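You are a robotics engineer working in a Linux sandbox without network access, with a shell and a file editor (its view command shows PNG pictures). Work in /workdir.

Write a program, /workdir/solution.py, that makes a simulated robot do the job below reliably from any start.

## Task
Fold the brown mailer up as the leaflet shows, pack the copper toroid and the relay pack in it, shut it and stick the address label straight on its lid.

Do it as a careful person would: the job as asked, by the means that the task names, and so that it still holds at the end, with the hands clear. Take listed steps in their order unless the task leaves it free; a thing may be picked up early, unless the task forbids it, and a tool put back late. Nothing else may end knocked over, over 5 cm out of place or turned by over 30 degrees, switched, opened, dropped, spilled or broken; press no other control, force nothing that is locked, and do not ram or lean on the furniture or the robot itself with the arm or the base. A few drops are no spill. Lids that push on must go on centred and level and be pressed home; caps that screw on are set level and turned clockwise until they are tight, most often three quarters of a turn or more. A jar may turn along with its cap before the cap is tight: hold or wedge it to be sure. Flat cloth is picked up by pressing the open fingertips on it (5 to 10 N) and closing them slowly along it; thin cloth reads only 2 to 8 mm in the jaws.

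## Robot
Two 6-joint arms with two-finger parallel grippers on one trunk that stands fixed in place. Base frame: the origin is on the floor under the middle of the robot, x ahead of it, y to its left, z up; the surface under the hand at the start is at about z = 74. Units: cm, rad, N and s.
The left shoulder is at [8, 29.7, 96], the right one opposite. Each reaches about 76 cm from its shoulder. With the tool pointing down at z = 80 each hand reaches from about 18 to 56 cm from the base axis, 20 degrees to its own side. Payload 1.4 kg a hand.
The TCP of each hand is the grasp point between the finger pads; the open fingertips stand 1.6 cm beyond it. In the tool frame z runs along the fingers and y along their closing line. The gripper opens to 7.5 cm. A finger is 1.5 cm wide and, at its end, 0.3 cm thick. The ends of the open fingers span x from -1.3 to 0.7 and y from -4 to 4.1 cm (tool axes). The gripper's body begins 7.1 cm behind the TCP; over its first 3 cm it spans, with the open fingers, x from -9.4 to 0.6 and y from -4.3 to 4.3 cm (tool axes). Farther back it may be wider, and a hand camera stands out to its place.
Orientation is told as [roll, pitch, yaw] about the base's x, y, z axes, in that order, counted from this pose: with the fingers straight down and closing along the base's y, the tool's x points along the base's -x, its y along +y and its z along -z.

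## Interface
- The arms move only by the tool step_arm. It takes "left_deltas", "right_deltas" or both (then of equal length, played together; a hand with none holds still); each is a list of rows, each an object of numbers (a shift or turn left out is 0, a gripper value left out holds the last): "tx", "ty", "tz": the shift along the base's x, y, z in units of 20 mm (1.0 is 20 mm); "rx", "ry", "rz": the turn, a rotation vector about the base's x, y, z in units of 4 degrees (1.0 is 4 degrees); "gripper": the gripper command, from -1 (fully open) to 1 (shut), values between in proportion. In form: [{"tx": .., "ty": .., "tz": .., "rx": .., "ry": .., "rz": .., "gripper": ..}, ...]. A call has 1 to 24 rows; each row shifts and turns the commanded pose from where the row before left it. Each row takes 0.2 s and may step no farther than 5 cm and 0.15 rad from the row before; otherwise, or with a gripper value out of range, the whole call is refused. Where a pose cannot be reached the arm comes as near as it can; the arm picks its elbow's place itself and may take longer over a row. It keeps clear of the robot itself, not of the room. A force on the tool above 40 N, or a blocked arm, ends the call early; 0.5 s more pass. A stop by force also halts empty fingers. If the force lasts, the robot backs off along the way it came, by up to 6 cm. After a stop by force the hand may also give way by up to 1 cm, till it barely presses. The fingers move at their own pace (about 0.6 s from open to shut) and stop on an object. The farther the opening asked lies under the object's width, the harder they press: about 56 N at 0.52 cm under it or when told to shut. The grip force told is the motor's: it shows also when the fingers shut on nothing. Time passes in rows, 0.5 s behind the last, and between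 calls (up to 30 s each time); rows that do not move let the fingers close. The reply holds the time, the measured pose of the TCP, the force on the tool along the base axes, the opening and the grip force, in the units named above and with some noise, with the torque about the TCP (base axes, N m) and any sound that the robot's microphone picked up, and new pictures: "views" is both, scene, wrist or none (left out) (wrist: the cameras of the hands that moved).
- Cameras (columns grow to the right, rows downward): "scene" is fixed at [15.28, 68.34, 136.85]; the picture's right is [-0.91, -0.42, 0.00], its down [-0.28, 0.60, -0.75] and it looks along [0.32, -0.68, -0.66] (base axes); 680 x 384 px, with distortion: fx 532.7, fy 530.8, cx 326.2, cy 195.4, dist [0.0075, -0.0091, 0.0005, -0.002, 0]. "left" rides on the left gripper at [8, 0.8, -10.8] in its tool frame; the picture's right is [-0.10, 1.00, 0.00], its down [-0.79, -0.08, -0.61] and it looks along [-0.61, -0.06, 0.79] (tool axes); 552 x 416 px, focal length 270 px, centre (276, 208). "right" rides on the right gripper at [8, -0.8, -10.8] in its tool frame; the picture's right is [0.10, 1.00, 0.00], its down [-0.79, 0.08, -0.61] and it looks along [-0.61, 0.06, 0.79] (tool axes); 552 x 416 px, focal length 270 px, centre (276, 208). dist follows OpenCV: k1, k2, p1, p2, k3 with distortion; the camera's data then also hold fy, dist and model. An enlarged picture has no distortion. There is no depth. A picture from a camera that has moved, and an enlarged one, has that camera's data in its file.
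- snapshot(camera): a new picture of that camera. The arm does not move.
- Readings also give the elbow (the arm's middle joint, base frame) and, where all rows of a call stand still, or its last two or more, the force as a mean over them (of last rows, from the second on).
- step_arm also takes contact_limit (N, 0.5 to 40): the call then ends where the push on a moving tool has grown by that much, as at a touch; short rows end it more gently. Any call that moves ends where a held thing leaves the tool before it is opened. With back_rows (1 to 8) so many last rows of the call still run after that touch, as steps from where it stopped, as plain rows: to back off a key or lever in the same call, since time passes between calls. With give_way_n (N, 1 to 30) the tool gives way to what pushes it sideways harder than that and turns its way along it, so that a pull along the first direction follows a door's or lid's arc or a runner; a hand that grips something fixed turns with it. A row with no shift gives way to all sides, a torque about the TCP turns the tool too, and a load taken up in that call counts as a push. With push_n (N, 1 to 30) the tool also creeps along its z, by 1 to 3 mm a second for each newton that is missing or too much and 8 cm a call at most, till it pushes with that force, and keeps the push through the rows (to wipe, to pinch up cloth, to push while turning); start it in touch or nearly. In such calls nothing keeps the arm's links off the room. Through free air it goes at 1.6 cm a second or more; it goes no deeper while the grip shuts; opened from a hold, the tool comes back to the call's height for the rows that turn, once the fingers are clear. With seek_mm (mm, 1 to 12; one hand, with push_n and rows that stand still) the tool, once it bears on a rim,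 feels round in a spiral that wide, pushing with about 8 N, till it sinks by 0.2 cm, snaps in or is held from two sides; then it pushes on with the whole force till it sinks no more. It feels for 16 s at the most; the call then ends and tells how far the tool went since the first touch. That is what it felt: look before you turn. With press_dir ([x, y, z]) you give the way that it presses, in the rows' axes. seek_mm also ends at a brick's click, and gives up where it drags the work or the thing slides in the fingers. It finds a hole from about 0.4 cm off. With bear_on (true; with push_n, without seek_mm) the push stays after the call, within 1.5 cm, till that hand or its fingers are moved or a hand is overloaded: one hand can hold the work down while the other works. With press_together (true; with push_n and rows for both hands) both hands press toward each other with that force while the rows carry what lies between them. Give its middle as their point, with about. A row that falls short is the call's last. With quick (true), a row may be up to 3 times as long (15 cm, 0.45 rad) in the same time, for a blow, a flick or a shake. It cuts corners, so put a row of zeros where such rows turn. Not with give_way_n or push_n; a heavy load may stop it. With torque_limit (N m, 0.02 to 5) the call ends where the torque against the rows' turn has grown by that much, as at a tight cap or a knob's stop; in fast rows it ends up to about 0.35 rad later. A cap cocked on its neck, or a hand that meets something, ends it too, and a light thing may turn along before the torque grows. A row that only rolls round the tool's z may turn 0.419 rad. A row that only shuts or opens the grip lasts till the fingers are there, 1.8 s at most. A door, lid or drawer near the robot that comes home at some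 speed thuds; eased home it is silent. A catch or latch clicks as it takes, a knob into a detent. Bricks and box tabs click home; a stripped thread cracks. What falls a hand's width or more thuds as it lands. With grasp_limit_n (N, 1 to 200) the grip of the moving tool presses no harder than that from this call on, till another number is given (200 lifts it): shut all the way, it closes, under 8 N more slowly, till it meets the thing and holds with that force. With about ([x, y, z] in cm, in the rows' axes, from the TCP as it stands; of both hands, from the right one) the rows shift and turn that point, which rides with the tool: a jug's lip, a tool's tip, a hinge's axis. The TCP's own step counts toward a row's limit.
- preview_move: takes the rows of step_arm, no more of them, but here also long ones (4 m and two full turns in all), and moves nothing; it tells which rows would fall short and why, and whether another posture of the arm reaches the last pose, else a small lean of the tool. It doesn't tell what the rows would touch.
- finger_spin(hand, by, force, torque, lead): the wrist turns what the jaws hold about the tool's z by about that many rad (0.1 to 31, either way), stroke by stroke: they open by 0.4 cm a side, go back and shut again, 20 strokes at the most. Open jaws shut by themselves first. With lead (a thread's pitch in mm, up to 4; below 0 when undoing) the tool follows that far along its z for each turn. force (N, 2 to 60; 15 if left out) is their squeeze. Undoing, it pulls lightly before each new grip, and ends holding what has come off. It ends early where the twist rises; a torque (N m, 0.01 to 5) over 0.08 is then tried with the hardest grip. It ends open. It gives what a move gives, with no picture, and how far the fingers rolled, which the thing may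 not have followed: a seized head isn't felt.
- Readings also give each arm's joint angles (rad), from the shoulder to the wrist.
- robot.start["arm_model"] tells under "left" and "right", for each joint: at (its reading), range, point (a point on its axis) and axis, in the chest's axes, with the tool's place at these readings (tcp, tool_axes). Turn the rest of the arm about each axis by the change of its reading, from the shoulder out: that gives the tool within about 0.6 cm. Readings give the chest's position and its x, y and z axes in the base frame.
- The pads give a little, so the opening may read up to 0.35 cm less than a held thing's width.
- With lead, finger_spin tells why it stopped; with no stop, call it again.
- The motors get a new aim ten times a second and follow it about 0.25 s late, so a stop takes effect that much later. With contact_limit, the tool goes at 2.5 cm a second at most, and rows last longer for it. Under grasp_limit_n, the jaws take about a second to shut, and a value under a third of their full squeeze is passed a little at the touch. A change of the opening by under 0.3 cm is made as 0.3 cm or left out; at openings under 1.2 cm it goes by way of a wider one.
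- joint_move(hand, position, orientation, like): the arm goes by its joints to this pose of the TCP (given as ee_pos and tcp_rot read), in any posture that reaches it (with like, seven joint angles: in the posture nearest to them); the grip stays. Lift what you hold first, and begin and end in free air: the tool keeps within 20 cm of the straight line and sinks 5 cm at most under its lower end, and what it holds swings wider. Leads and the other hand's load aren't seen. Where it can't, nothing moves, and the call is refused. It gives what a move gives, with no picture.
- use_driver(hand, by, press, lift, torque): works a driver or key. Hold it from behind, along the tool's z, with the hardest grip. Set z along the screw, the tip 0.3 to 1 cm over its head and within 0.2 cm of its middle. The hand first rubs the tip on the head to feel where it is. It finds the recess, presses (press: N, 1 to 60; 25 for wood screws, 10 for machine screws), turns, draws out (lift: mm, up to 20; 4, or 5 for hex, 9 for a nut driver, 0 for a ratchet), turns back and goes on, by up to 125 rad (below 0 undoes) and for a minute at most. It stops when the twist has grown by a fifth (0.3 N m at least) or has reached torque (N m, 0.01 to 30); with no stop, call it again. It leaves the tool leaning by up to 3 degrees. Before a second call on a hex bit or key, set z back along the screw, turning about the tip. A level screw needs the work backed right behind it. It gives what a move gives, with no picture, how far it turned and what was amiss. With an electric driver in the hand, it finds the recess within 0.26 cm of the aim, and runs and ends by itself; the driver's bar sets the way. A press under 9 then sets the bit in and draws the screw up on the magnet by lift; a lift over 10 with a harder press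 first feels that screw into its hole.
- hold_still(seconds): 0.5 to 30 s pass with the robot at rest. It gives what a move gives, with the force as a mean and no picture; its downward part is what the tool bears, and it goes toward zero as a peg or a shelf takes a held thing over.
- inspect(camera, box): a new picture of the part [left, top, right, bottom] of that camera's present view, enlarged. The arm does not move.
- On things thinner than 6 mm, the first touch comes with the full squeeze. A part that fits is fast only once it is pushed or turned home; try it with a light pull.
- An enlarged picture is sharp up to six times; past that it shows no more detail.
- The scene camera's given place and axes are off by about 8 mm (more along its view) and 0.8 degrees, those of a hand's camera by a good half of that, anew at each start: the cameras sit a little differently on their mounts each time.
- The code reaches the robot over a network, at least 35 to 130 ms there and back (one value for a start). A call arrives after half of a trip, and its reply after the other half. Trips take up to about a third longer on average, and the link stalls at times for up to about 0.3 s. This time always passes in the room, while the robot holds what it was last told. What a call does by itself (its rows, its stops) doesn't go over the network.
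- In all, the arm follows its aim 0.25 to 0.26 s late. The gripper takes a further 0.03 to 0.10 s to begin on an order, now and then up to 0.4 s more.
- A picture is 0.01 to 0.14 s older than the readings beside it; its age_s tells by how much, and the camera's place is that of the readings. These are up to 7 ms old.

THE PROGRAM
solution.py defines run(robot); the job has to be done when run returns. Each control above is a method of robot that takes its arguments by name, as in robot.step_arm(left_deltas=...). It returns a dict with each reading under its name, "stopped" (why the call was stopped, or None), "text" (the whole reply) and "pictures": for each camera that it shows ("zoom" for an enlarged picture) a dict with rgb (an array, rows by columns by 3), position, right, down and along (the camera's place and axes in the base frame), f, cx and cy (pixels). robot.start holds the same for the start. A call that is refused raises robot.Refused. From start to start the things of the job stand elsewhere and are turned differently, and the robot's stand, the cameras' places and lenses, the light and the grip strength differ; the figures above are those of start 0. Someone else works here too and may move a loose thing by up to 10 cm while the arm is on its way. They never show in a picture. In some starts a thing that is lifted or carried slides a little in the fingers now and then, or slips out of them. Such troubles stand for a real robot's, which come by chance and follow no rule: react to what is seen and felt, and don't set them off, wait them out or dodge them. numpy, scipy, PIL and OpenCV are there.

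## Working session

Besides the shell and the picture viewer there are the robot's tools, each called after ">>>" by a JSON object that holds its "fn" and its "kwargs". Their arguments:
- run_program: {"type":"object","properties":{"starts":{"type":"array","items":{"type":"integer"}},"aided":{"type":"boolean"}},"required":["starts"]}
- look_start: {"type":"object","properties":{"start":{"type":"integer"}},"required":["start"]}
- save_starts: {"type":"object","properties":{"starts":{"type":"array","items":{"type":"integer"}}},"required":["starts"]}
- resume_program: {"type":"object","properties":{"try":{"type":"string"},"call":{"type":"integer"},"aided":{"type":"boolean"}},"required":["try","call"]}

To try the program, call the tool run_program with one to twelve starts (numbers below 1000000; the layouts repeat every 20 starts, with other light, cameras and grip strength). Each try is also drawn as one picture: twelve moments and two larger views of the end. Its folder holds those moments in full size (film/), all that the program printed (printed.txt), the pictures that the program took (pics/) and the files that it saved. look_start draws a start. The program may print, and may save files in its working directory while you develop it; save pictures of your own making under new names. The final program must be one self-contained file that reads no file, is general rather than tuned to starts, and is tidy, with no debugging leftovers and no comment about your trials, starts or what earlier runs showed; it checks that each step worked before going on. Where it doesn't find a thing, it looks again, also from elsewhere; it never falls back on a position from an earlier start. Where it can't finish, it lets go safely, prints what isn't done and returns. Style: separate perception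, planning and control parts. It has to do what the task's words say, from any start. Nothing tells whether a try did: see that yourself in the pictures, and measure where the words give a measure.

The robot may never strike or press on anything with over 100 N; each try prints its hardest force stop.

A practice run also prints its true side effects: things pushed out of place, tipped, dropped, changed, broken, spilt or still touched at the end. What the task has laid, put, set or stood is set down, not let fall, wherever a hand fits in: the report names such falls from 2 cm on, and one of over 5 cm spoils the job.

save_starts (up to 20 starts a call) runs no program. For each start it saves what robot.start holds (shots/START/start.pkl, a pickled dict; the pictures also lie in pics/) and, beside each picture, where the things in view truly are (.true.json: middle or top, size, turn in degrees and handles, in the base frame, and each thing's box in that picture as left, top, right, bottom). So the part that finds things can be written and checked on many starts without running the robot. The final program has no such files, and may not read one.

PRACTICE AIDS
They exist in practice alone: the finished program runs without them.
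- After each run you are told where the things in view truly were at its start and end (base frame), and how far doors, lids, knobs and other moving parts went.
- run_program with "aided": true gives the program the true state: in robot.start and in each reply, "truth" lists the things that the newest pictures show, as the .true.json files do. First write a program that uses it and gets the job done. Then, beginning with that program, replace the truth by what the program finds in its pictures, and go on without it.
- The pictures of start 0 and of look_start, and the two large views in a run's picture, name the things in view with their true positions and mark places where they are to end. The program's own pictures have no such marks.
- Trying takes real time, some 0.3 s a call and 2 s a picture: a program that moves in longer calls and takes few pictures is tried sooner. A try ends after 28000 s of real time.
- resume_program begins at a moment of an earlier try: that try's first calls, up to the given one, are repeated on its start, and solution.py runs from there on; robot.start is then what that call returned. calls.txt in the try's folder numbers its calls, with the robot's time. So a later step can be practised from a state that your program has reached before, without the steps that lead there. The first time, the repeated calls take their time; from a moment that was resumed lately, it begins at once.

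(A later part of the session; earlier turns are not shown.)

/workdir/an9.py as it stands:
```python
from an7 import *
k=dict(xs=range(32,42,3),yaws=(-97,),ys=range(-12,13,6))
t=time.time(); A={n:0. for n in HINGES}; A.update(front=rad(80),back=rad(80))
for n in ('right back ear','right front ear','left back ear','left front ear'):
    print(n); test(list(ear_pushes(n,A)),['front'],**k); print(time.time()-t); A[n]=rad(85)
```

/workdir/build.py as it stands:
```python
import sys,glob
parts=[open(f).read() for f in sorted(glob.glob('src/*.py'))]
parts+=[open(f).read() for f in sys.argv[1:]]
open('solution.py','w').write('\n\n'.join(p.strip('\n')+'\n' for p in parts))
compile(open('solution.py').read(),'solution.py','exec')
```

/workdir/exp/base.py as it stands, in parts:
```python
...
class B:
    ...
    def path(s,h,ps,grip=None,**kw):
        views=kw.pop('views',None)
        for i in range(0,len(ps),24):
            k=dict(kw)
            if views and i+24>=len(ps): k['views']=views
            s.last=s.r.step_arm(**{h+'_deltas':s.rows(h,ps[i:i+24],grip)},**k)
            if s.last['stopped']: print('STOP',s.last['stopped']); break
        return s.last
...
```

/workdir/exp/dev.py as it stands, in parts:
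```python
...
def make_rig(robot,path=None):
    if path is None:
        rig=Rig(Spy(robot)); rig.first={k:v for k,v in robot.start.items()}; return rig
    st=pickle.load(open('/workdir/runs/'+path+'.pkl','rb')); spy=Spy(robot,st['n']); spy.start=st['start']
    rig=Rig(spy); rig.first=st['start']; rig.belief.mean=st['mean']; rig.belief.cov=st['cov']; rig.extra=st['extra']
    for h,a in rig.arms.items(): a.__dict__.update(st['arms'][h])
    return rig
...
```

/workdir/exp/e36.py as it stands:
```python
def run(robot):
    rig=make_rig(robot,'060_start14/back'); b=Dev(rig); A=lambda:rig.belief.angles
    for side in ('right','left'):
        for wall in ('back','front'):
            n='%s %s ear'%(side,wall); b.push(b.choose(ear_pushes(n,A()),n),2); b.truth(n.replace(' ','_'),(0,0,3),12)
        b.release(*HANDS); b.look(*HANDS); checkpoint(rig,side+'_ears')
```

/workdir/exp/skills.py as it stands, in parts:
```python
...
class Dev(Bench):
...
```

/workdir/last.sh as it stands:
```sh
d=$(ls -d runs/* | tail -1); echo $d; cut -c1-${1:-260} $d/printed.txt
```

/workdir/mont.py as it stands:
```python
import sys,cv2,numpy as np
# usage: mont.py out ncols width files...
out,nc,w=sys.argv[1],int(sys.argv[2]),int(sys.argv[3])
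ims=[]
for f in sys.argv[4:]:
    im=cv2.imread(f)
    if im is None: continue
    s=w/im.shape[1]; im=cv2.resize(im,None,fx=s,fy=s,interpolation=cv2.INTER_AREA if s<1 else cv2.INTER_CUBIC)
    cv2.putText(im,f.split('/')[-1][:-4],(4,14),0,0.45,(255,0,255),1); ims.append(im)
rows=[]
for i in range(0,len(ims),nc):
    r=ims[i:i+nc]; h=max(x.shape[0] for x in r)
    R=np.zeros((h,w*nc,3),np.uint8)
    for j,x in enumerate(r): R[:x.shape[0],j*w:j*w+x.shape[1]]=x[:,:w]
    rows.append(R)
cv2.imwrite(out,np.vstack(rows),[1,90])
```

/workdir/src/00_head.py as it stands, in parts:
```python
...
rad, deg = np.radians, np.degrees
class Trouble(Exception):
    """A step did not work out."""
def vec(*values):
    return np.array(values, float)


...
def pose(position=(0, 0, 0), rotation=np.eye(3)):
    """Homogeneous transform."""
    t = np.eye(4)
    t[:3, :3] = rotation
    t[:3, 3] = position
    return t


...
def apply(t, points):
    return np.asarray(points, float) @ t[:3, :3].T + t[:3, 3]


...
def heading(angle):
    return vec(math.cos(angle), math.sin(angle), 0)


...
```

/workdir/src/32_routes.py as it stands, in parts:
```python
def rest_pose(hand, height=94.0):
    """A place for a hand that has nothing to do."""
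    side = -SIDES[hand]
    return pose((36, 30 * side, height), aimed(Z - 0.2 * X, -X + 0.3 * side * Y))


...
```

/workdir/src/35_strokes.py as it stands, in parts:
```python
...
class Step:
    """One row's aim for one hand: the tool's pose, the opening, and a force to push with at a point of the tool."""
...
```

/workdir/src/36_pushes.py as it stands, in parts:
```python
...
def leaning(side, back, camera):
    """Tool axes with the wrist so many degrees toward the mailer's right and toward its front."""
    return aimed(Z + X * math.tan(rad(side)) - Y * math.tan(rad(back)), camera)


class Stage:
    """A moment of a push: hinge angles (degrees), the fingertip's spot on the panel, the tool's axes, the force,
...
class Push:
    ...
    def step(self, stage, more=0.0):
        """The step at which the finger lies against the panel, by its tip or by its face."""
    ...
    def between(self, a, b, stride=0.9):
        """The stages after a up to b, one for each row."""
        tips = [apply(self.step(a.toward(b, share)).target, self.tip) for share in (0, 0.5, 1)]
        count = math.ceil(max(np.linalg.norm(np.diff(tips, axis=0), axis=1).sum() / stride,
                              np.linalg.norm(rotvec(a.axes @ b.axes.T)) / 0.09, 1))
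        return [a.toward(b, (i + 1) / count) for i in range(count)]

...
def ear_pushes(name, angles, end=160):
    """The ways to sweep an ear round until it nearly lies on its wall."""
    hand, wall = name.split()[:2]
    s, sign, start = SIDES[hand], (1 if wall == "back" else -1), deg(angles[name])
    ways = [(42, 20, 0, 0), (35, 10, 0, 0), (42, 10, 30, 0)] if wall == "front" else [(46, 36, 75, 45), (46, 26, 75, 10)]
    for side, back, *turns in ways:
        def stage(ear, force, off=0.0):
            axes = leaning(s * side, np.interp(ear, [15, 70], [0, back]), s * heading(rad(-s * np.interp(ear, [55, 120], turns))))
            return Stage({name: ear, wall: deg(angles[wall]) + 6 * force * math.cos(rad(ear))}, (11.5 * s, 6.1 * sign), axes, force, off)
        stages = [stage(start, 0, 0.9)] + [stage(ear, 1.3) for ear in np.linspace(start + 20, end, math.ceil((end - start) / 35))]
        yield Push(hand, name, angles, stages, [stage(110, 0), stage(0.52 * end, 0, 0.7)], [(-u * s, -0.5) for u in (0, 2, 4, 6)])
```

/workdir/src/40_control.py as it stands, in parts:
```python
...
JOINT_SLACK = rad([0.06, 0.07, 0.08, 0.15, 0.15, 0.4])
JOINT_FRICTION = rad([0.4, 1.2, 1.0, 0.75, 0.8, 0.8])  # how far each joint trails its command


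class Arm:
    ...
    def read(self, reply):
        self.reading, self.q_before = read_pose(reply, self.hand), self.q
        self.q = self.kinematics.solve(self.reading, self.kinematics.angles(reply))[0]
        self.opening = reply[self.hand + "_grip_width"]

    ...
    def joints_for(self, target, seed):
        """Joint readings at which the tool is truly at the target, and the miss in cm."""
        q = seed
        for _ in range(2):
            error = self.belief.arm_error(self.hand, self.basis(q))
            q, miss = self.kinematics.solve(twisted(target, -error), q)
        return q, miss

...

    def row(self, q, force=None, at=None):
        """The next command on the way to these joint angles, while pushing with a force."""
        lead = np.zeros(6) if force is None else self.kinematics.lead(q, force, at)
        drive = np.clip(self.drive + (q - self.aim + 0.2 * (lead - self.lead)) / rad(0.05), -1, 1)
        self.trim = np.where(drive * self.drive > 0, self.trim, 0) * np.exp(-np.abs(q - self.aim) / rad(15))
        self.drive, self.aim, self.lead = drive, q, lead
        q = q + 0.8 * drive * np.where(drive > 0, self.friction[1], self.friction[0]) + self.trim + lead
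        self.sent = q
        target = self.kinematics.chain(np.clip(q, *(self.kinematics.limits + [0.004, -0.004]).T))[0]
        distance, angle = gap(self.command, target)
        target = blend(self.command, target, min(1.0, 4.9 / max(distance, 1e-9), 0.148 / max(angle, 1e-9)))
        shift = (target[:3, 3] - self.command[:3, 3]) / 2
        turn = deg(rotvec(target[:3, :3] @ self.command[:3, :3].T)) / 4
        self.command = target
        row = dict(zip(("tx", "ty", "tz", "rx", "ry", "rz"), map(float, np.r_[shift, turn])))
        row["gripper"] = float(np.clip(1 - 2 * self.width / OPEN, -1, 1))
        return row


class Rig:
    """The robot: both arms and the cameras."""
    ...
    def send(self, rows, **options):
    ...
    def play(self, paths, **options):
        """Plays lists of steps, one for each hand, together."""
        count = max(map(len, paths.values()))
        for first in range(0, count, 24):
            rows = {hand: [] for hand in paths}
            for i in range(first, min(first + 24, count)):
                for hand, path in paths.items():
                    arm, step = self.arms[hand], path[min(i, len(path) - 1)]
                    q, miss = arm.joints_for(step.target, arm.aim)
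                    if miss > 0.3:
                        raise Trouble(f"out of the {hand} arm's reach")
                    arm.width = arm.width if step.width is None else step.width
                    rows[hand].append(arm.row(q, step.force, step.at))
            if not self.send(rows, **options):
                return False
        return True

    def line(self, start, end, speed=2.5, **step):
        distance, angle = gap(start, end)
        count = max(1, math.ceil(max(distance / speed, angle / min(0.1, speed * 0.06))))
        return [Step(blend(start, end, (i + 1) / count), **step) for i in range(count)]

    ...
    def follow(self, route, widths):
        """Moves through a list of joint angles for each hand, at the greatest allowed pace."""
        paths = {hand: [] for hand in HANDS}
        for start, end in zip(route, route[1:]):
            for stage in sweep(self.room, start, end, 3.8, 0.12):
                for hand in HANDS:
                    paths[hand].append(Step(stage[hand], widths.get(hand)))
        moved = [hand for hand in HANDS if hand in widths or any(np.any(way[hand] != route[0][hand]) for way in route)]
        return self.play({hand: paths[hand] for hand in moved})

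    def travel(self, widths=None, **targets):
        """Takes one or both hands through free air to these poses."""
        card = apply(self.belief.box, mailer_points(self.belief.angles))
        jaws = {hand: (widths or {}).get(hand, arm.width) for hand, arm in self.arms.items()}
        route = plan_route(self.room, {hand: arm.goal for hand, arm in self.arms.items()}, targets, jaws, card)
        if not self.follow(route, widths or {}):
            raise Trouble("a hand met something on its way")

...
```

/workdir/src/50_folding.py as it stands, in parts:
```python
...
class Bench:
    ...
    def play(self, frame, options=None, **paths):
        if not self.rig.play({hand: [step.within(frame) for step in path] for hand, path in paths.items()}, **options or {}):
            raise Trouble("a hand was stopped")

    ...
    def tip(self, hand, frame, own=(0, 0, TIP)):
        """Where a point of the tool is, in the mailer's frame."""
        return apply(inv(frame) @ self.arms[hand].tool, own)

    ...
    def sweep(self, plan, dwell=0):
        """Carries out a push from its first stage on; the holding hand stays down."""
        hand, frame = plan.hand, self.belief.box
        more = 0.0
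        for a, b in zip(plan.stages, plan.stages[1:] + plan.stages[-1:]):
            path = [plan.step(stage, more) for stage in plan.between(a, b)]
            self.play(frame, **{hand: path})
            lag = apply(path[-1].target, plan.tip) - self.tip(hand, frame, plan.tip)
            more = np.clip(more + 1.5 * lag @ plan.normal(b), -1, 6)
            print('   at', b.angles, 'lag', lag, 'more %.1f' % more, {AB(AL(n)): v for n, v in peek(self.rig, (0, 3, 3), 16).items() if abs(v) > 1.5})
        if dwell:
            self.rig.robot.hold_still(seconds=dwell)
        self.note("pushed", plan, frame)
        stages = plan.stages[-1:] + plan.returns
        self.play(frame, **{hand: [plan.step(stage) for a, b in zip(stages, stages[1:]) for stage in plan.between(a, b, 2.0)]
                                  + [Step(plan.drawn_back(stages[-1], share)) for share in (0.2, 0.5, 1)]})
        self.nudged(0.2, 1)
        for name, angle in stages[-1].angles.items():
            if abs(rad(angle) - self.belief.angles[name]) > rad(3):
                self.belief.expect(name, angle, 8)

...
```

```bash
cd /workdir && sed -i "s/print('   at', b.angles, 'lag'/print('   at', [round(a) for a in b.angles.values()], 'lag'/" src/50_folding.py && sed -e 's/np.float64//g' runs/061_start14/printed.txt | cut -c1-200 | head -22; cd runs/061_start14; python3 ../../mont.py ../../v/a.jpg 2 1300 s01_*.png s02_*.png s03_*.png s04_*.png
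```

```text
   at {'right back ear': (18.99716286684335), 'back': (87.29196887520615)} lag [-0.12  0.38  0.3 ] more -0.5 {'rbe': 25.3, 'front': 80.2, 'back': 78.8}
   at {'right back ear': (54.24787215013251), 'back': (84.47418073130993)} lag [-0.35  1.56  0.76] more -1.0 {'rbe': 52.4, 'front': 80.2, 'back': 72.2}
   at {'right back ear': (89.49858143342168), 'back': (79.98505833577998)} lag [-0.33  0.87  0.57] more -0.5 {'rbe': 87.9, 'front': 80.2, 'back': 68.8}
   at {'right back ear': (124.74929071671085), 'back': (75.47090283804108)} lag [-0.06  0.49  0.21] more -0.1 {'rbe': 129.7, 'front': 80.2, 'back': 68.6}
   at {'right back ear': (160.0), 'back': (72.58719580660868)} lag [-0.08 -0.2  -0.15] more -0.3 {'rbe': 166.3, 'front': 80.2, 'back': 63.9}
   at {'right back ear': (160.0), 'back': (72.58719580660868)} lag [-0.04 -0.23 -0.12] more -0.5 {'rbe': 167.1, 'front': 80.2, 'back': 63.9}
1 pushed [35.4, -1.8, 74.1] -98.0 0 bw=63 fw=80 lfe=-1 lid=1 rbe=167 rfe=-1
2 right_back_ear [35.4, -1.8, 74.1] -98.0 0 bw=63 fw=80 lfe=-1 lid=1 rbe=96 rfe=-1
   at {'right front ear': (18.967680851689778), 'front': (87.81858330223784)} lag [ 0.13  0.2  -0.03] more 0.2 {'rfe': 10.6, 'front': 95.6, 'back': 63.9, 'rbe': 95.9}
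   at {'right front ear': (54.22576063876733), 'front': (85.00193220462455)} lag [-0.21  1.66  0.47] more 2.0 {'rfe': 19.1, 'front': 95.3, 'back': 63.9, 'rbe': 95.9}
   at {'right front ear': (89.48384042584489), 'front': (80.51237393969032)} lag [-0.71  2.62  1.3 ] more 3.1 {'rfe': 30.6, 'front': 94.4, 'back': 63.9, 'rbe': 95.9}
   at {'right front ear': (124.74192021292245), 'front': (75.9970362189632)} lag [-2.02  2.79  1.76] more 2.9 {'rfe': 30.6, 'front': 95.7, 'back': 63.9, 'rbe': 95.9}
   at {'right front ear': (160.0), 'front': (73.11250471253167)} lag [-3.38  1.53  1.54] more 1.9 {'rfe': 30.6, 'front': 95.7, 'back': 63.9, 'rbe': 95.9}
   at {'right front ear': (160.0), 'front': (73.11250471253167)} lag [-3.32  1.52  1.53] more 1.0 {'rfe': 30.6, 'front': 93.5, 'back': 63.9, 'rbe': 95.9}
3 pushed [35.5, -1.7, 74.1] -98.0 0 bw=63 fw=92 lbe=-1 lfe=-1 lid=1 rbe=95 rfe=32
4 right_front_ear [34.6, -5.8, 75.8] -94.0 18 bw=64 fw=72 lbe=-1 lfe=0 low=3 rbe=95 rfe=27 riw=1 row=-5 rwt=1
5 look n 16 box 35.52 -1.59 -98.6 true [34.5, -5.3, 76.3] -93.0 24 back=65/64 front=66/66 lbe=-1/-1 lo=1/1 lt=1/1 rbe=95/96 rfe=29/29 ri=1/1 ro=-5/-5 rt=1/1 t 248.6
CHECKPOINT right_ears call 173
   at {'left back ear': (18.75544459273494), 'back': (71.50965479932856)} lag [0.04 1.11 0.68] more -1.0 {'back': 63.4, 'front': 73.7, 'rbe': 95.9, 'rfe': 15.8}
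   at {'left back ear': (54.066583444551206), 'back': (68.70122670879377)} lag [-0.06  1.19  0.61] more -1.0 {'back': 63.4, 'front': 73.7, 'rbe': 95.9, 'rfe': 15.8}
   at {'left back ear': (89.37772229636747), 'back': (64.2085506085566)} lag [0.32 0.61 0.64] more -0.5 {'back': 72.3, 'lg': 6.9, 'front': 73.7, 'rbe': 95.9, 'rfe': 15.8}
   at {'left back ear': (124.68886114818375), 'back': (59.68470457102956)} lag [ 0.62 -0.32  0.32] more -0.1 {'back': 72.3, 'lg': 24.9, 'front': 73.7, 'rbe': 95.9, 'rfe': 15.8}
```

View /workdir/v/a.jpg

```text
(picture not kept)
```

```bash
cd /workdir && cat > exp/e37.py <<'EOF'
def run(robot):
    rig=make_rig(robot,'060_start14/back'); b=Dev(rig); A=rig.belief.angles; rig.travel(left=rest_pose('left'),right=rest_pose('right'))
    F=pose((0,-14,7))@rig.belief.box; a=rig.arms['right']
    for n in ('right back ear','right front ear'):
        plan=next(ear_pushes(n,A)); rig.travel({'right':0},right=F@plan.step(plan.stages[0]).target)
        for s0,s1 in zip(plan.stages,plan.stages[1:]):
            q0=a.aim; path=[Step(plan.step(s).target) for s in plan.between(s0,s1)]; b.play(F,right=path)
            lag=lambda:apply(path[-1].target,plan.tip)-b.tip('right',F,plan.tip)
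            print(len(path),'dq',deg(a.aim-q0).round(),'sent-q',deg(a.sent-a.q),'aim-q',deg(a.aim-a.q),lag())
            t0=rig.reply['time']; q1=a.q; r=rig.robot.hold_still(seconds=.5); a.read(r); print('      +%.2f moved'%(r['time']-t0),deg(a.q-q1),lag())
    print(deg(a.friction))
EOF
python3 build.py exp/dev.py exp/skills.py exp/e37.py
```

```text
(no output)
```

>>> {"fn": "resume_program", "kwargs": {"try": "060_start14", "call": 131, "aided": true}}

```text
start 14: the program ran to its end; ended at 236 s after 23 calls; force stops 0; side effects: none; picture: runs/062_start14/film.png
truly, at the start (base frame, cm): brown mailer middle [38.2, 2.4, 74.1], turned -85.0 degrees; copper toroid middle [48.5, 26.3, 74.8], turned 20.0 degrees; brown mailer inside top [38.6, 2.4, 74.3], turned -85.0 degrees; relay pack middle [32.5, 27.2, 74.8], turned -124.0 degrees; address label middle [57.9, -29.0, 81.6], turned -109.0 degrees; brown mailer left wall top middle [36.9, 17.1, 74.1], turned to -0.0 degrees (shut 90.0, open 0.0); brown mailer left inner wall middle [36.7, 20.1, 74.1], turned to -0.0 degrees (shut 90.0, open 0.0); brown mailer left outer wall middle [37.2, 14.0, 74.1], turned to -0.0 degrees (shut 90.0, open 0.0); brown mailer right front ear middle [32.0, -8.7, 74.1], turned to -0.0 degrees (shut 90.0, open 0.0); brown mailer left front ear middle [30.2, 12.1, 74.1], turned to -0.0 degrees (shut 90.0, open 0.0); brown mailer front wall middle [31.0, 1.7, 74.1], turned to 0.0 degrees (shut 90.0, open 0.0); brown mailer left back ear middle [44.5, 13.4, 74.1], turned to 0.0 degrees (shut 90.0, open 0.0); brown mailer right outer wall middle [39.3, -9.2, 74.1], turned to -0.0 degrees (shut 90.0, open 0.0); brown mailer right wall top middle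 [39.5, -12.4, 74.1], turned to -0.0 degrees (shut 90.0, open 0.0); brown mailer right inner wall middle [39.8, -15.4, 74.1], turned to -0.0 degrees (shut 90.0, open 0.0); brown mailer left lid wing middle [51.8, 13.3, 74.1], turned to 0.0 degrees (shut 90.0, open 0.0)
truly, at the end (base frame, cm): brown mailer middle [35.4, -1.8, 74.2], turned -97.0 degrees; copper toroid middle [48.5, 26.3, 74.8], turned 20.0 degrees; brown mailer inside top [35.7, -1.8, 74.3], turned -97.0 degrees; relay pack middle [32.5, 27.2, 74.8], turned -124.0 degrees; brown mailer right inner wall middle [33.1, -19.4, 74.2], turned to -0.0 degrees (shut 90.0, open 0.0); brown mailer right wall top middle [33.5, -16.4, 74.2], turned to 0.2 degrees (shut 90.0, open 0.0); brown mailer right front ear middle [29.1, -11.5, 76.7], turned to -1.1 degrees (shut 90.0, open 0.0); brown mailer right lid wing middle [40.3, -12.2, 84.0], turned to 0.1 degrees (shut 90.0, open 0.0); brown mailer right outer wall middle [33.9, -13.3, 74.1], turned to -0.0 degrees (shut 90.0, open 0.0); brown mailer right back ear middle [39.1, -12.7, 76.7], turned to -1.1 degrees (shut 90.0, open 0.0); brown mailer lid middle [41.5, -2.5, 84.0], turned to 1.4 degrees (shut 90.0, open 0.0); brown mailer front wall middle [30.4, -1.1, 76.9], turned to 80.3 degrees (shut 90.0, open 0.0); brown mailer back wall middle [40.4, -2.4, 76.9], turned to 79.8 degrees (shut 90.0, open 0.0); brown mailer tuck flap middle [42.5, -2.7, 90.8], turned to 1.5 degrees (shut 90.0, open 0.0); brown mailer left inner wall middle [37.6, 15.9, 74.2], turned to -0.1 degrees (shut 90.0, open 0.0); brown mailer left lid wing middle [42.7, 7.1, 84.0], turned to 0.1 degrees (shut 90.0, open 0.0)
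truly, parts that move: brown mailer left wall top turns from 90 (shut) to 0 (open) degrees: -0 at the start, -0 to 1.1 on the way, 1.1 at the end; brown mailer left inner wall turns from 90 (shut) to 0 (open) degrees: -0 at the start, -0.1 to -0 on the way, -0.1 at the end; brown mailer left outer wall turns from 90 (shut) to 0 (open) degrees: -0 at the start, -0 to -0 on the way, -0 at the end; brown mailer right front ear turns from 90 (shut) to 0 (open) degrees: -0 at the start, -1.1 to -0 on the way, -1.1 at the end; brown mailer left front ear turns from 90 (shut) to 0 (open) degrees: -0 at the start, -1 to -0 on the way, -1 at the end; brown mailer front wall turns from 90 (shut) to 0 (open) degrees: 0 at the start, 0 to 80.3 on the way, 80.3 at the end; brown mailer left back ear turns from 90 (shut) to 0 (open) degrees: 0 at the start, -1.1 to 0 on the way, -1.1 at the end; brown mailer right outer wall turns from 90 (shut) to 0 (open) degrees: -0 at the start, -0 to -0 on the way, -0 at the end
3 dq [-1. -7. 10. -5. -0.  0.] sent-q [-0.46 -1.51  0.75 -1.37 -1.39  0.41] aim-q [-0.15 -0.55  0.32 -0.72 -0.75 -0.23] [-0.05  0.25  0.24]
      +1.10 moved [ 0.03 -0.12  0.18 -0.73 -0.06  0.05] [-0.05  0.08  0.3 ]
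4 dq [ -1. -18.  27. -32.  -2.  15.] sent-q [-0.59 -1.14  0.85 -3.36 -1.5   1.72] aim-q [-0.28 -0.18  0.42 -2.71 -0.86  1.08] [0.03 0.72 0.21]
      +1.00 moved [-0.05 -0.05  0.28 -2.59 -0.08  1.13] [-0.06 -0.    0.18]
5 dq [  6. -12.  15. -21.   4.  -3.] sent-q [ 0.56 -0.68  0.5  -1.95  1.14 -1.38] aim-q [ 0.24  0.28  0.06 -1.3   0.5  -0.74] [ 0.09  0.38 -0.11]
      +1.10 moved [ 0.05 -0.01 -0.06 -0.71  0.2  -0.53] [ 0.    0.06 -0.17]
4 dq [  7.  -3.   2.  -4.   4. -12.] sent-q [ 0.28 -0.55  0.67 -1.63  1.   -1.81] aim-q [-0.04  0.41  0.24 -0.98  0.36 -1.17] [ 0.18  0.21 -0.21]
      +1.00 moved [ 0.07 -0.08  0.16 -0.49  0.4  -0.67] [ 0.08  0.05 -0.19]
3 dq [ 3.  4. -2. -3.  2.  3.] sent-q [ 0.23  1.09 -1.43 -0.74  0.62  0.6 ] aim-q [-0.09  0.   -0.63 -0.09 -0.02 -0.04] [0.02 0.48 0.32]
      +1.10 moved [-0.02  0.25 -0.04 -0.25 -0.07  0.28] [0.05 0.44 0.37]
3 dq [ 1.  3. -5. -0. -0.  1.] sent-q [ 0.52  1.02 -1.18 -0.6  -1.15  0.64] aim-q [ 0.2  -0.06 -0.38  0.05 -0.51  0.  ] [-0.19  0.25  0.22]
      +1.00 moved [ 0.05 -0.    0.06 -0.16 -0.01  0.27] [-0.17  0.26  0.24]
3 dq [  2.  -8.   9. -16.  -1.   4.] sent-q [ 0.49 -0.43  0.63 -2.57 -1.2   0.87] aim-q [ 0.17  0.53  0.2  -1.92 -0.56  0.23] [-0.18  0.48 -0.06]
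      +1.00 moved [ 0.16 -0.02  0.08 -1.59  0.05  0.56] [-0.18 -0.04 -0.13]
3 dq [  5.  -5.   5. -11.   2.   7.] sent-q [ 0.52 -0.54  1.   -2.22  1.18  1.02] aim-q [ 0.2   0.42  0.57 -1.57  0.54  0.38] [ 0.07  0.11 -0.31]
      +1.10 moved [-0.04  0.04  0.22 -0.93  0.16  0.35] [ 0.01 -0.08 -0.28]
2 dq [ 4. -1.  1. -3.  2.  5.] sent-q [ 0.24 -0.51  0.67 -1.27  0.97  0.97] aim-q [-0.08  0.45  0.24 -0.62  0.33  0.33] [ 0.14  0.   -0.26]
      +1.00 moved [-0.04  0.05 -0.05 -0.32  0.23  0.62] [ 0.06 -0.12 -0.27]
3 dq [ 5. -3.  3. -4.  2.  6.] sent-q [ 0.31 -0.58  0.64 -1.17  1.04  0.84] aim-q [-0.01  0.38  0.21 -0.52  0.4   0.2 ] [ 0.12  0.01 -0.22]
      +1.10 moved [ 0.08 -0.07  0.12 -0.5   0.35  0.56] [ 0.08 -0.1  -0.22]
[[0.39 1.2  1.   0.81 0.8  0.8 ]
 [0.4  1.35 0.54 0.75 0.8  0.8 ]]
```

```bash
cd /workdir
python3 - <<'EOF'
p='src/40_control.py'; s=open(p).read()
s=s.replace('''# how far each joint trails its command
''','''# how far each joint trails its command
JOINT_DELAY = vec(0, 0, 0, 1, 1, 1)  # rows by which the wrist follows later than the arm
''')
s=s.replace('''    def row(self, q, force=None, at=None):
        """The next command on the way to these joint angles, while pushing with a force."""''','''    def rows(self, path):
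        """The commands for a list of steps, and one more in which the wrist comes to rest."""
        angles = [self.aim]
        for step in path:
            q, miss = self.joints_for(step.target, angles[-1])
            if miss > 0.3:
                raise Trouble(f"out of the {self.hand} arm's reach")
            angles.append(q)
        moves = np.diff(angles + angles[-1:] * 2, axis=0)
        ahead = JOINT_DELAY * (moves[:-1] + moves[1:]) / 2
        ahead[0] += JOINT_DELAY * moves[0] / 2
        rows = []
        for step, q, extra in zip(path + path[-1:], angles[1:] + angles[-1:], ahead):
            self.width = self.width if step.width is None else step.width
            rows.append(self.row(q, step.force, step.at, extra))
        return rows

    def row(self, q, force=None, at=None, ahead=0.0):
        """The next command on the way to these joint angles, while pushing with a force."""''')
s=s.replace("+ self.trim + lead\n","+ self.trim + lead + ahead\n")
i=s.index("        count = max(map(len, paths.values()))"); j=s.index("    def line(self")
s=s[:i]+'''        count = max(map(len, paths.values()))
        for first in range(0, count, 23):
            part = range(first, min(first + 23, count))
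            if not self.send({hand: self.arms[hand].rows([path[min(i, len(path) - 1)] for i in part])
                              for hand, path in paths.items()}, **options):
                return False
        return True

'''+s[j:]
s=s.replace("sweep(self.room, start, end, 3.8, 0.12)","sweep(self.room, start, end, 3.5, 0.11)")
open(p,'w').write(s)
p='src/36_pushes.py'; s=open(p).read()
s=s.replace("/ 0.09, 1))","/ 0.06, 1))")
i=s.index('    ways = [(42, 20, 0, 0)'); j=s.index('        stages = [stage(start, 0, 0.9)]')
s=s[:i]+'''    ways = ([(42, (20, 0), (0, 0)), (35, (20, 5), (20, 0))] if wall == "front" else
            [(46, (-8, 36), (75, 45)), (46, (0, 26), (75, 10))])
    for side, backs, turns in ways:
        def stage(ear, force, off=0.0):
            back = np.interp(ear, [40, 130] if wall == "front" else [15, 70], backs)
            axes = leaning(s * side, back, s * heading(rad(-s * np.interp(ear, [55, 120], turns))))
            return Stage({name: ear, wall: deg(angles[wall]) + 6 * force * math.cos(rad(ear))}, (11.6 * s, 6.0 * sign), axes, force, off)
'''+s[j:]
open(p,'w').write(s)
EOF
python3 an10.py; python3 an9.py;  python3 build.py exp/dev.py exp/skills.py exp/e37.py
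```

```text
46 68
right margin 15.0 lee 1.6 cmd 1.6 [2.9, 2.9, 2.8, 2.4, 1.8, 1.5, 2.2, 2.4, 2.3, 1.8, 1.1] ('back', 0) fits True
right margin 23.0 lee 2.6 cmd 4.3 [2.8, 3.0, 2.8, 2.5, 1.8, 0.7, 1.5, 2.8, 2.4, 1.8, 1.0] ('right wing', 41) fits True
right back ear
32   1  1  1  1  1  |
35   0  0  0  0  0  |
38   0  0  0  0  0  |
41   0  0  0  0  0  |
3.877896547317505
right front ear
32   .  .  .  .  .  |
35   0  .  0  0  0  |
38   0  0  0  0  0  |
41   0  0  0  0  0  |
6.7356483936309814
left back ear
32   0  0  0  0  0  |
35   0  0  0  0  0  |
38   0  0  0  0  1  |
41   1  1  1  1  .  |
13.334449052810669
left front ear
32   0  0  0  0  1  |
35   0  0  0  0  1  |
38   0  0  0  0  1  |
41   0  0  0  0  1  |
19.538729190826416
```

>>> {"fn": "resume_program", "kwargs": {"try": "060_start14", "call": 131, "aided": true}}

```text
start 14: the program ran to its end; ended at 241 s after 23 calls; force stops 0; side effects: none; picture: runs/063_start14/film.png
truly, at the start (base frame, cm): brown mailer middle [38.2, 2.4, 74.1], turned -85.0 degrees; copper toroid middle [48.5, 26.3, 74.8], turned 20.0 degrees; brown mailer inside top [38.6, 2.4, 74.3], turned -85.0 degrees; relay pack middle [32.5, 27.2, 74.8], turned -124.0 degrees; address label middle [57.9, -29.0, 81.6], turned -109.0 degrees; brown mailer left wall top middle [36.9, 17.1, 74.1], turned to -0.0 degrees (shut 90.0, open 0.0); brown mailer left inner wall middle [36.7, 20.1, 74.1], turned to -0.0 degrees (shut 90.0, open 0.0); brown mailer left outer wall middle [37.2, 14.0, 74.1], turned to -0.0 degrees (shut 90.0, open 0.0); brown mailer right front ear middle [32.0, -8.7, 74.1], turned to -0.0 degrees (shut 90.0, open 0.0); brown mailer left front ear middle [30.2, 12.1, 74.1], turned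 to -0.0 degrees (shut 90.0, open 0.0); brown mailer front wall middle [31.0, 1.7, 74.1], turned to 0.0 degrees (shut 90.0, open 0.0); brown mailer left back ear middle [44.5, 13.4, 74.1], turned to 0.0 degrees (shut 90.0, open 0.0); brown mailer right outer wall middle [39.3, -9.2, 74.1], turned to -0.0 degrees (shut 90.0, open 0.0); brown mailer right wall top middle [39.5, -12.4, 74.1], turned to -0.0 degrees (shut 90.0, open 0.0); brown mailer right inner wall middle [39.8, -15.4, 74.1], turned to -0.0 degrees (shut 90.0, open 0.0); brown mailer left lid wing middle [51.8, 13.3, 74.1], turned to 0.0 degrees (shut 90.0, open 0.0)
truly, at the end (base frame, cm): brown mailer middle [35.4, -1.8, 74.2], turned -97.0 degrees; copper toroid middle [48.5, 26.3, 74.8], turned 20.0 degrees; brown mailer inside top [35.7, -1.8, 74.3], turned -97.0 degrees; relay pack middle [32.5, 27.2, 74.8], turned -124.0 degrees; brown mailer right inner wall middle [33.1, -19.4, 74.2], turned to -0.0 degrees (shut 90.0, open 0.0); brown mailer right wall top middle [33.5, -16.4, 74.2], turned to 0.2 degrees (shut 90.0, open 0.0); brown mailer right front ear middle [29.1, -11.5, 76.7], turned to -1.1 degrees (shut 90.0, open 0.0); brown mailer right lid wing middle [40.3, -12.2, 84.0], turned to 0.1 degrees (shut 90.0, open 0.0); brown mailer right outer wall middle [33.9, -13.3, 74.1], turned to -0.0 degrees (shut 90.0, open 0.0); brown mailer right back ear middle [39.1, -12.7, 76.7], turned to -1.1 degrees (shut 90.0, open 0.0); brown mailer lid middle [41.5, -2.5, 84.0], turned to 1.4 degrees (shut 90.0, open 0.0); brown mailer front wall middle [30.4, -1.1, 76.9], turned to 80.3 degrees (shut 90.0, open 0.0); brown mailer back wall middle [40.4, -2.4, 76.9], turned to 79.8 degrees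 (shut 90.0, open 0.0); brown mailer tuck flap middle [42.5, -2.7, 90.8], turned to 1.5 degrees (shut 90.0, open 0.0); brown mailer left inner wall middle [37.6, 15.9, 74.2], turned to -0.1 degrees (shut 90.0, open 0.0); brown mailer left lid wing middle [42.7, 7.1, 84.0], turned to 0.1 degrees (shut 90.0, open 0.0)
truly, parts that move: brown mailer left wall top turns from 90 (shut) to 0 (open) degrees: -0 at the start, -0 to 1.1 on the way, 1.1 at the end; brown mailer left inner wall turns from 90 (shut) to 0 (open) degrees: -0 at the start, -0.1 to -0 on the way, -0.1 at the end; brown mailer left outer wall turns from 90 (shut) to 0 (open) degrees: -0 at the start, -0 to -0 on the way, -0 at the end; brown mailer right front ear turns from 90 (shut) to 0 (open) degrees: -0 at the start, -1.1 to -0 on the way, -1.1 at the end; brown mailer left front ear turns from 90 (shut) to 0 (open) degrees: -0 at the start, -1 to -0 on the way, -1 at the end; brown mailer front wall turns from 90 (shut) to 0 (open) degrees: 0 at the start, 0 to 80.3 on the way, 80.3 at the end; brown mailer left back ear turns from 90 (shut) to 0 (open) degrees: 0 at the start, -1.1 to 0 on the way, -1.1 at the end; brown mailer right outer wall turns from 90 (shut) to 0 (open) degrees: -0 at the start, -0 to -0 on the way, -0 at the end
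3 dq [-1. -6. 10. -6. -0.  1.] sent-q [-0.52 -1.4   0.54 -0.44 -1.17  0.4 ] aim-q [-0.21 -0.44  0.11  0.21 -0.53 -0.24] [-0.03 -0.09  0.42]
      +1.10 moved [-0.03  0.02 -0.03  0.04  0.01 -0.04] [-0.05 -0.09  0.42]
6 dq [ -2. -21.  32. -37.  -3.  17.] sent-q [-0.55 -1.1   0.86 -0.09 -1.27 -0.1 ] aim-q [-0.24 -0.14  0.43  0.56 -0.63 -0.74] [-0.07 -0.4   0.03]
      +1.10 moved [ 0.01 -0.02  0.04 -0.02  0.    0.02] [-0.06 -0.39  0.03]
7 dq [  6. -13.  17. -24.   4.  -1.] sent-q [ 0.16 -0.73  0.76 -0.43  0.65 -1.23] aim-q [-0.16  0.23  0.33  0.22  0.01 -0.59] [-0.05 -0.34 -0.31]
      +1.00 moved [ 0.03 -0.02 -0.01  0.07  0.07 -0.08] [-0.05 -0.33 -0.29]
6 dq [  7.  -3.   2.  -4.   4. -12.] sent-q [ 0.25 -0.63  0.64 -1.18  0.69 -0.58] aim-q [-0.07  0.33  0.21 -0.53  0.05  0.06] [ 0.05 -0.01 -0.17]
      +1.20 moved [ 0.02 -0.11 -0.06  0.15  0.1  -0.04] [ 0.03 -0.03 -0.21]
3 dq [ 3.  3. -2. -3.  2.  3.] sent-q [ 0.41  0.89 -0.96 -0.94  0.76  0.56] aim-q [ 0.09 -0.19 -0.16 -0.29  0.12 -0.08] [-0.04  0.3   0.18]
      +1.10 moved [ 0.02  0.02 -0.02 -0.02  0.02  0.02] [-0.02  0.3   0.18]
3 dq [ 1.  5. -4. -2.  0.  2.] sent-q [ 0.37  0.9  -1.27 -0.5   0.33  0.11] aim-q [ 0.05 -0.18 -0.47  0.15 -0.31 -0.53] [-0.17  0.26  0.28]
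      +1.10 moved [-0.02  0.02 -0.1   0.05 -0.05 -0.08] [-0.18  0.21  0.23]
2 dq [ 3.  5. -5.  1.  0.  4.] sent-q [ 0.17  1.15 -1.23  0.98  0.83 -0.23] aim-q [-0.15  0.07 -0.43  0.38  0.19 -0.87] [0.14 0.31 0.14]
      +1.10 moved [ 0.04  0.05 -0.08  0.1  -0.02 -0.1 ] [0.16 0.31 0.13]
3 dq [ 4.  6. -8.  6.  0.  6.] sent-q [ 0.32  0.73 -0.62  0.34  0.76  0.13] aim-q [-0.   -0.36  0.18 -0.26  0.12 -0.51] [0.04 0.11 0.08]
      +1.10 moved [ 0.12 -0.03  0.   -0.03  0.01  0.08] [0.09 0.11 0.07]
3 dq [ 4.  4. -6.  5. -0.  6.] sent-q [ 0.31  0.74 -0.8   0.55 -0.5   0.27] aim-q [-0.01 -0.34  0.   -0.05  0.14 -0.37] [0.03 0.12 0.13]
      +1.00 moved [ 0.01 -0.07  0.05 -0.09  0.01  0.04] [0.03 0.11 0.12]
3 dq [ 4. -2.  3. -3.  0.  5.] sent-q [ 0.35 -0.98  0.87 -0.85  0.84  0.51] aim-q [ 0.03 -0.02  0.44 -0.2   0.2  -0.13] [ 0.1  -0.35 -0.17]
      +1.10 moved [ 0.05 -0.02  0.01  0.    0.12  0.05] [ 0.09 -0.34 -0.16]
[[0.39 1.2  1.   0.81 0.8  0.8 ]
 [0.4  1.35 0.54 0.75 0.8  0.8 ]]
```

```bash
cd /workdir && sed -i 's/JOINT_DELAY = vec(0, 0, 0, 1, 1, 1)/JOINT_DELAY = vec(0, 0, 0, 0.9, 0.9, 0.8)/' src/40_control.py && python3 build.py exp/dev.py exp/skills.py exp/e36.py
```

```text
(no output)
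```

>>> {"fn": "resume_program", "kwargs": {"try": "060_start14", "call": 131, "aided": true}}

```text
start 14: the program ran to its end; ended at 305 s after 82 calls; force stops 0; side effects: none; picture: runs/064_start14/film.png
truly, at the start (base frame, cm): brown mailer middle [38.2, 2.4, 74.1], turned -85.0 degrees; copper toroid middle [48.5, 26.3, 74.8], turned 20.0 degrees; brown mailer inside top [38.6, 2.4, 74.3], turned -85.0 degrees; relay pack middle [32.5, 27.2, 74.8], turned -124.0 degrees; address label middle [57.9, -29.0, 81.6], turned -109.0 degrees; brown mailer left wall top middle [36.9, 17.1, 74.1], turned to -0.0 degrees (shut 90.0, open 0.0); brown mailer left inner wall middle [36.7, 20.1, 74.1], turned to -0.0 degrees (shut 90.0, open 0.0); brown mailer left outer wall middle [37.2, 14.0, 74.1], turned to -0.0 degrees (shut 90.0, open 0.0); brown mailer right front ear middle [32.0, -8.7, 74.1], turned to -0.0 degrees (shut 90.0, open 0.0); brown mailer left front ear middle [30.2, 12.1, 74.1], turned to -0.0 degrees (shut 90.0, open 0.0); brown mailer front wall middle [31.0, 1.7, 74.1], turned to 0.0 degrees (shut 90.0, open 0.0); brown mailer left back ear middle [44.5, 13.4, 74.1], turned to 0.0 degrees (shut 90.0, open 0.0); brown mailer right outer wall middle [39.3, -9.2, 74.1], turned to -0.0 degrees (shut 90.0, open 0.0); brown mailer right wall top middle [39.5, -12.4, 74.1], turned to -0.0 degrees (shut 90.0, open 0.0); brown mailer right inner wall middle [39.8, -15.4, 74.1], turned to -0.0 degrees (shut 90.0, open 0.0); brown mailer left lid wing middle [51.8, 13.3, 74.1], turned to 0.0 degrees (shut 90.0, open 0.0)
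truly, at the end (base frame, cm): brown mailer middle [35.8, -1.4, 74.1], turned -97.0 degrees; copper toroid middle [48.5, 26.3, 74.8], turned 20.0 degrees; brown mailer inside top [36.2, -1.4, 74.3], turned -97.0 degrees; relay pack middle [32.5, 27.2, 74.8], turned -124.0 degrees; address label middle [57.9, -29.0, 81.6], turned -109.0 degrees; brown mailer front wall middle [30.9, -0.8, 76.9], turned to 80.5 degrees (shut 90.0, open 0.0); brown mailer left front ear middle [32.2, 9.6, 76.8], turned to 0.8 degrees (shut 90.0, open 0.0); brown mailer back wall middle [41.6, -2.1, 76.6], turned to 62.4 degrees (shut 90.0, open 0.0); brown mailer left wall top middle [37.6, 13.3, 74.2], turned to 0.9 degrees (shut 90.0, open 0.0); brown mailer left outer wall middle [37.3, 10.2, 74.2], turned to 0.1 degrees (shut 90.0, open 0.0); brown mailer right front ear middle [31.8, -9.2, 77.1], turned to 98.0 degrees (shut 90.0, open 0.0); brown mailer left inner wall middle [38.0, 16.3, 74.2], turned to -0.1 degrees (shut 90.0, open 0.0); brown mailer right back ear middle [38.8, -10.3, 77.4], turned to 90.8 degrees (shut 90.0, open 0.0); brown mailer left back ear middle [40.9, 6.2, 77.4], turned to 99.2 degrees (shut 90.0, open 0.0); brown mailer lid middle [44.9, -2.5, 83.0], turned to 0.8 degrees (shut 90.0, open 0.0); brown mailer right outer wall middle [34.4, -12.9, 74.2], turned to 0.7 degrees (shut 90.0, open 0.0)
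truly, parts that move: brown mailer left wall top turns from 90 (shut) to 0 (open) degrees: -0 at the start, -0 to 1.1 on the way, 0.9 at the end; brown mailer left inner wall turns from 90 (shut) to 0 (open) degrees: -0 at the start, -0.1 to -0 on the way, -0.1 at the end; brown mailer left outer wall turns from 90 (shut) to 0 (open) degrees: -0 at the start, -0 to 0.1 on the way, 0.1 at the end; brown mailer right front ear turns from 90 (shut) to 0 (open) degrees: -0 at the start, -1.1 to 170.3 on the way, 98 at the end; brown mailer left front ear turns from 90 (shut) to 0 (open) degrees: -0 at the start, -1 to 14.9 on the way, 0.8 at the end; brown mailer front wall turns from 90 (shut) to 0 (open) degrees: 0 at the start, 0 to 93.2 on the way, 80.5 at the end; brown mailer left back ear turns from 90 (shut) to 0 (open) degrees: 0 at the start, -1.1 to 172 on the way, 99.2 at the end; brown mailer right outer wall turns from 90 (shut) to 0 (open) degrees: -0 at the start, -0 to 0.8 on the way, 0.7 at the end
: 90.9}
   at [160, 73] lag [-0.07  0.47  0.09] more -0.9 {'rfe': 169.9, 'front': 70.2, 'back': 62.7, 'rbe': 90.9}
3 pushed [35.6, -1.4, 74.1] -95.0 0 bw=62 fw=70 lbe=-1 lfe=-1 lid=1 rbe=90 rfe=170
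4 right_front_ear [35.6, -1.4, 74.1] -95.0 0 bw=62 fw=70 lbe=-1 lfe=-1 lid=1 rbe=90 rfe=98
5 look n 172 box 35.29 -1.36 -95.0 true [35.6, -1.3, 74.1] -95.0 0 back=62/62 front=70/71 lbe=-1/0 lfe=-1/0 lid=1/0 rbe=90/90 rfe=98/98 t 255.4
CHECKPOINT right_ears call 173
   at [19, 70] lag [-0.23  0.4   0.67] more -0.3 {'lbe': 21.4, 'front': 70.2, 'back': 67.9, 'rfe': 98.1, 'rbe': 90.9}
   at [55, 67] lag [-0.08 -0.4   0.33] more 0.0 {'lbe': 47.2, 'front': 70.2, 'back': 67.9, 'rfe': 98.1, 'rbe': 90.9}
   at [90, 62] lag [ 0.17 -0.22  0.23] more 0.3 {'lbe': 87.3, 'front': 70.2, 'back': 67.9, 'rfe': 98.1, 'rbe': 90.9}
   at [125, 58] lag [-0.1   0.2   0.17] more 0.2 {'lbe': 135.6, 'front': 70.2, 'back': 67.0, 'rfe': 98.1, 'rbe': 90.9}
   at [160, 55] lag [ 0.16 -0.31 -0.28] more 0.2 {'lbe': 172.0, 'front': 70.2, 'back': 62.2, 'rfe': 98.1, 'rbe': 90.9}
   at [160, 55] lag [ 0.15 -0.32 -0.26] more 0.1 {'lbe': 172.0, 'front': 70.2, 'back': 62.0, 'rfe': 98.1, 'rbe': 90.9}
6 pushed [35.6, -1.3, 74.1] -95.0 0 bw=61 fw=70 lbe=172 lfe=-1 lwt=1 lid=0 rbe=90 rfe=98
7 left_back_ear [35.6, -1.3, 74.1] -95.0 0 bw=61 fw=70 lbe=99 lfe=-1 lwt=1 rbe=90 rfe=98
   at [19, 78] lag [0.02 0.26 0.16] more 0.4 {'lfe': 11.9, 'front': 81.4, 'back': 61.6, 'rfe': 98.1, 'lbe': 99.2, 'rbe': 90.9}
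   at [55, 75] lag [0.2  1.4  0.64] more 2.0 {'lfe': 14.8, 'front': 89.4, 'back': 61.6, 'rfe': 98.1, 'lbe': 99.2, 'rbe': 90.9}
   at [90, 70] lag [0.32 2.49 0.56] more 2.5 {'lfe': 12.6, 'front': 93.2, 'back': 61.6, 'rfe': 98.1, 'lbe': 99.2, 'rbe': 90.9}
   at [125, 66] lag [-0.09  3.25  0.33] more -0.3 {'lfe': 11.7, 'front': 93.2, 'back': 61.6, 'rfe': 98.0, 'lbe': 99.2, 'rbe': 90.8}
   at [160, 63] lag [0.76 2.12 0.31] more -1.0 {'lfe': 10.4, 'front': 93.2, 'back': 61.6, 'rfe': 98.0, 'lbe': 99.2, 'rbe': 90.8}
   at [160, 63] lag [0.75 2.11 0.35] more -1.0 {'lfe': 10.5, 'front': 93.2, 'back': 61.6, 'rfe': 98.0, 'lbe': 99.2, 'rbe': 90.8}
8 pushed [35.6, -1.3, 74.1] -95.0 0 bw=61 fw=93 lbe=99 lfe=10 lwt=1 lid=0 rbe=90 rfe=98
9 left_front_ear [35.9, -1.4, 74.1] -97.0 0 bw=62 fw=80 lbe=99 lfe=0 lwt=0 lid=0 rbe=90 rfe=98 row=0
10 look n 103 box 35.55 -1.36 -97.1 true [35.8, -1.4, 74.1] -97.0 0 back=62/62 front=80/80 lbe=99/98 lfe=0/0 lt=0/1 lid=0/1 rbe=90/90 rfe=98/98 ro=0/0 t 304.7
CHECKPOINT left_ears call 213
```

```bash
cd /workdir && ./last.sh 170 | head -22
```

```text
runs/064_start14
   at [19, 87] lag [0.02 0.08 0.49] more -0.1 {'rbe': 20.4, 'front': 80.3, 'back': 79.4}
   at [54, 84] lag [-0.05 -0.43 -0.13] more 0.3 {'rbe': 47.3, 'front': 80.3, 'back': 79.4}
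   at [89, 80] lag [-1.29 -0.56  0.41] more 2.3 {'rbe': 60.1, 'front': 80.2, 'back': 84.3, 'rg': 6.3}
   at [125, 75] lag [ 0.48 -0.36 -0.5 ] more 1.5 {'rbe': 129.9, 'front': 80.2, 'back': 69.7, 'rg': 4.2}
   at [160, 73] lag [ 0.08 -1.02 -0.7 ] more 0.4 {'rbe': 157.9, 'front': 80.2, 'back': 57.6, 'rg': 4.2}
   at [160, 73] lag [ 0.17 -0.96 -0.71] more -0.7 {'rbe': 158.2, 'front': 80.2, 'back': 57.6, 'rg': 4.2}
1 pushed [35.6, -1.4, 74.1] -95.0 0 bw=57 fw=80 lfe=-1 lid=1 rbe=158 rfe=-1 rlw=4
2 right_back_ear [35.6, -1.4, 74.1] -95.0 0 bw=62 fw=80 lfe=-1 lid=1 rbe=90 rfe=-1 rlw=4
   at [19, 88] lag [0.02 0.31 0.03] more 0.4 {'rfe': 10.6, 'front': 82.1, 'back': 62.7, 'rbe': 90.9}
   at [54, 85] lag [-0.23  0.94  0.4 ] more 1.6 {'rfe': 30.4, 'front': 87.7, 'back': 62.7, 'rbe': 90.9}
   at [89, 81] lag [ 0.37  0.18 -0.15] more 1.0 {'rfe': 102.0, 'front': 77.7, 'back': 62.7, 'rbe': 90.9}
   at [125, 76] lag [ 0.28  0.48 -0.01] more 0.3 {'rfe': 135.2, 'front': 72.6, 'back': 62.7, 'rbe': 90.9}
   at [160, 73] lag [-0.02  0.36  0.03] more -0.2 {'rfe': 169.7, 'front': 70.2, 'back': 62.7, 'rbe': 90.9}
   at [160, 73] lag [-0.07  0.47  0.09] more -0.9 {'rfe': 169.9, 'front': 70.2, 'back': 62.7, 'rbe': 90.9}
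3 pushed [35.6, -1.4, 74.1] -95.0 0 bw=62 fw=70 lbe=-1 lfe=-1 lid=1 rbe=90 rfe=170
4 right_front_ear [35.6, -1.4, 74.1] -95.0 0 bw=62 fw=70 lbe=-1 lfe=-1 lid=1 rbe=90 rfe=98
5 look n 172 box 35.29 -1.36 -95.0 true [35.6, -1.3, 74.1] -95.0 0 back=62/62 front=70/71 lbe=-1/0 lfe=-1/0 lid=1/0 rbe=90/90 rfe=98/98 t 255.4
CHECKPOINT right_ears call 173
   at [19, 70] lag [-0.23  0.4   0.67] more -0.3 {'lbe': 21.4, 'front': 70.2, 'back': 67.9, 'rfe': 98.1, 'rbe': 90.9}
   at [55, 67] lag [-0.08 -0.4   0.33] more 0.0 {'lbe': 47.2, 'front': 70.2, 'back': 67.9, 'rfe': 98.1, 'rbe': 90.9}
   at [90, 62] lag [ 0.17 -0.22  0.23] more 0.3 {'lbe': 87.3, 'front': 70.2, 'back': 67.9, 'rfe': 98.1, 'rbe': 90.9}
```

```bash
cd /workdir/runs/064_start14; python3 ../../mont.py ../../v/a.jpg 2 800 s08_*.png s10_look_left.png
```

```text
(no output)
```

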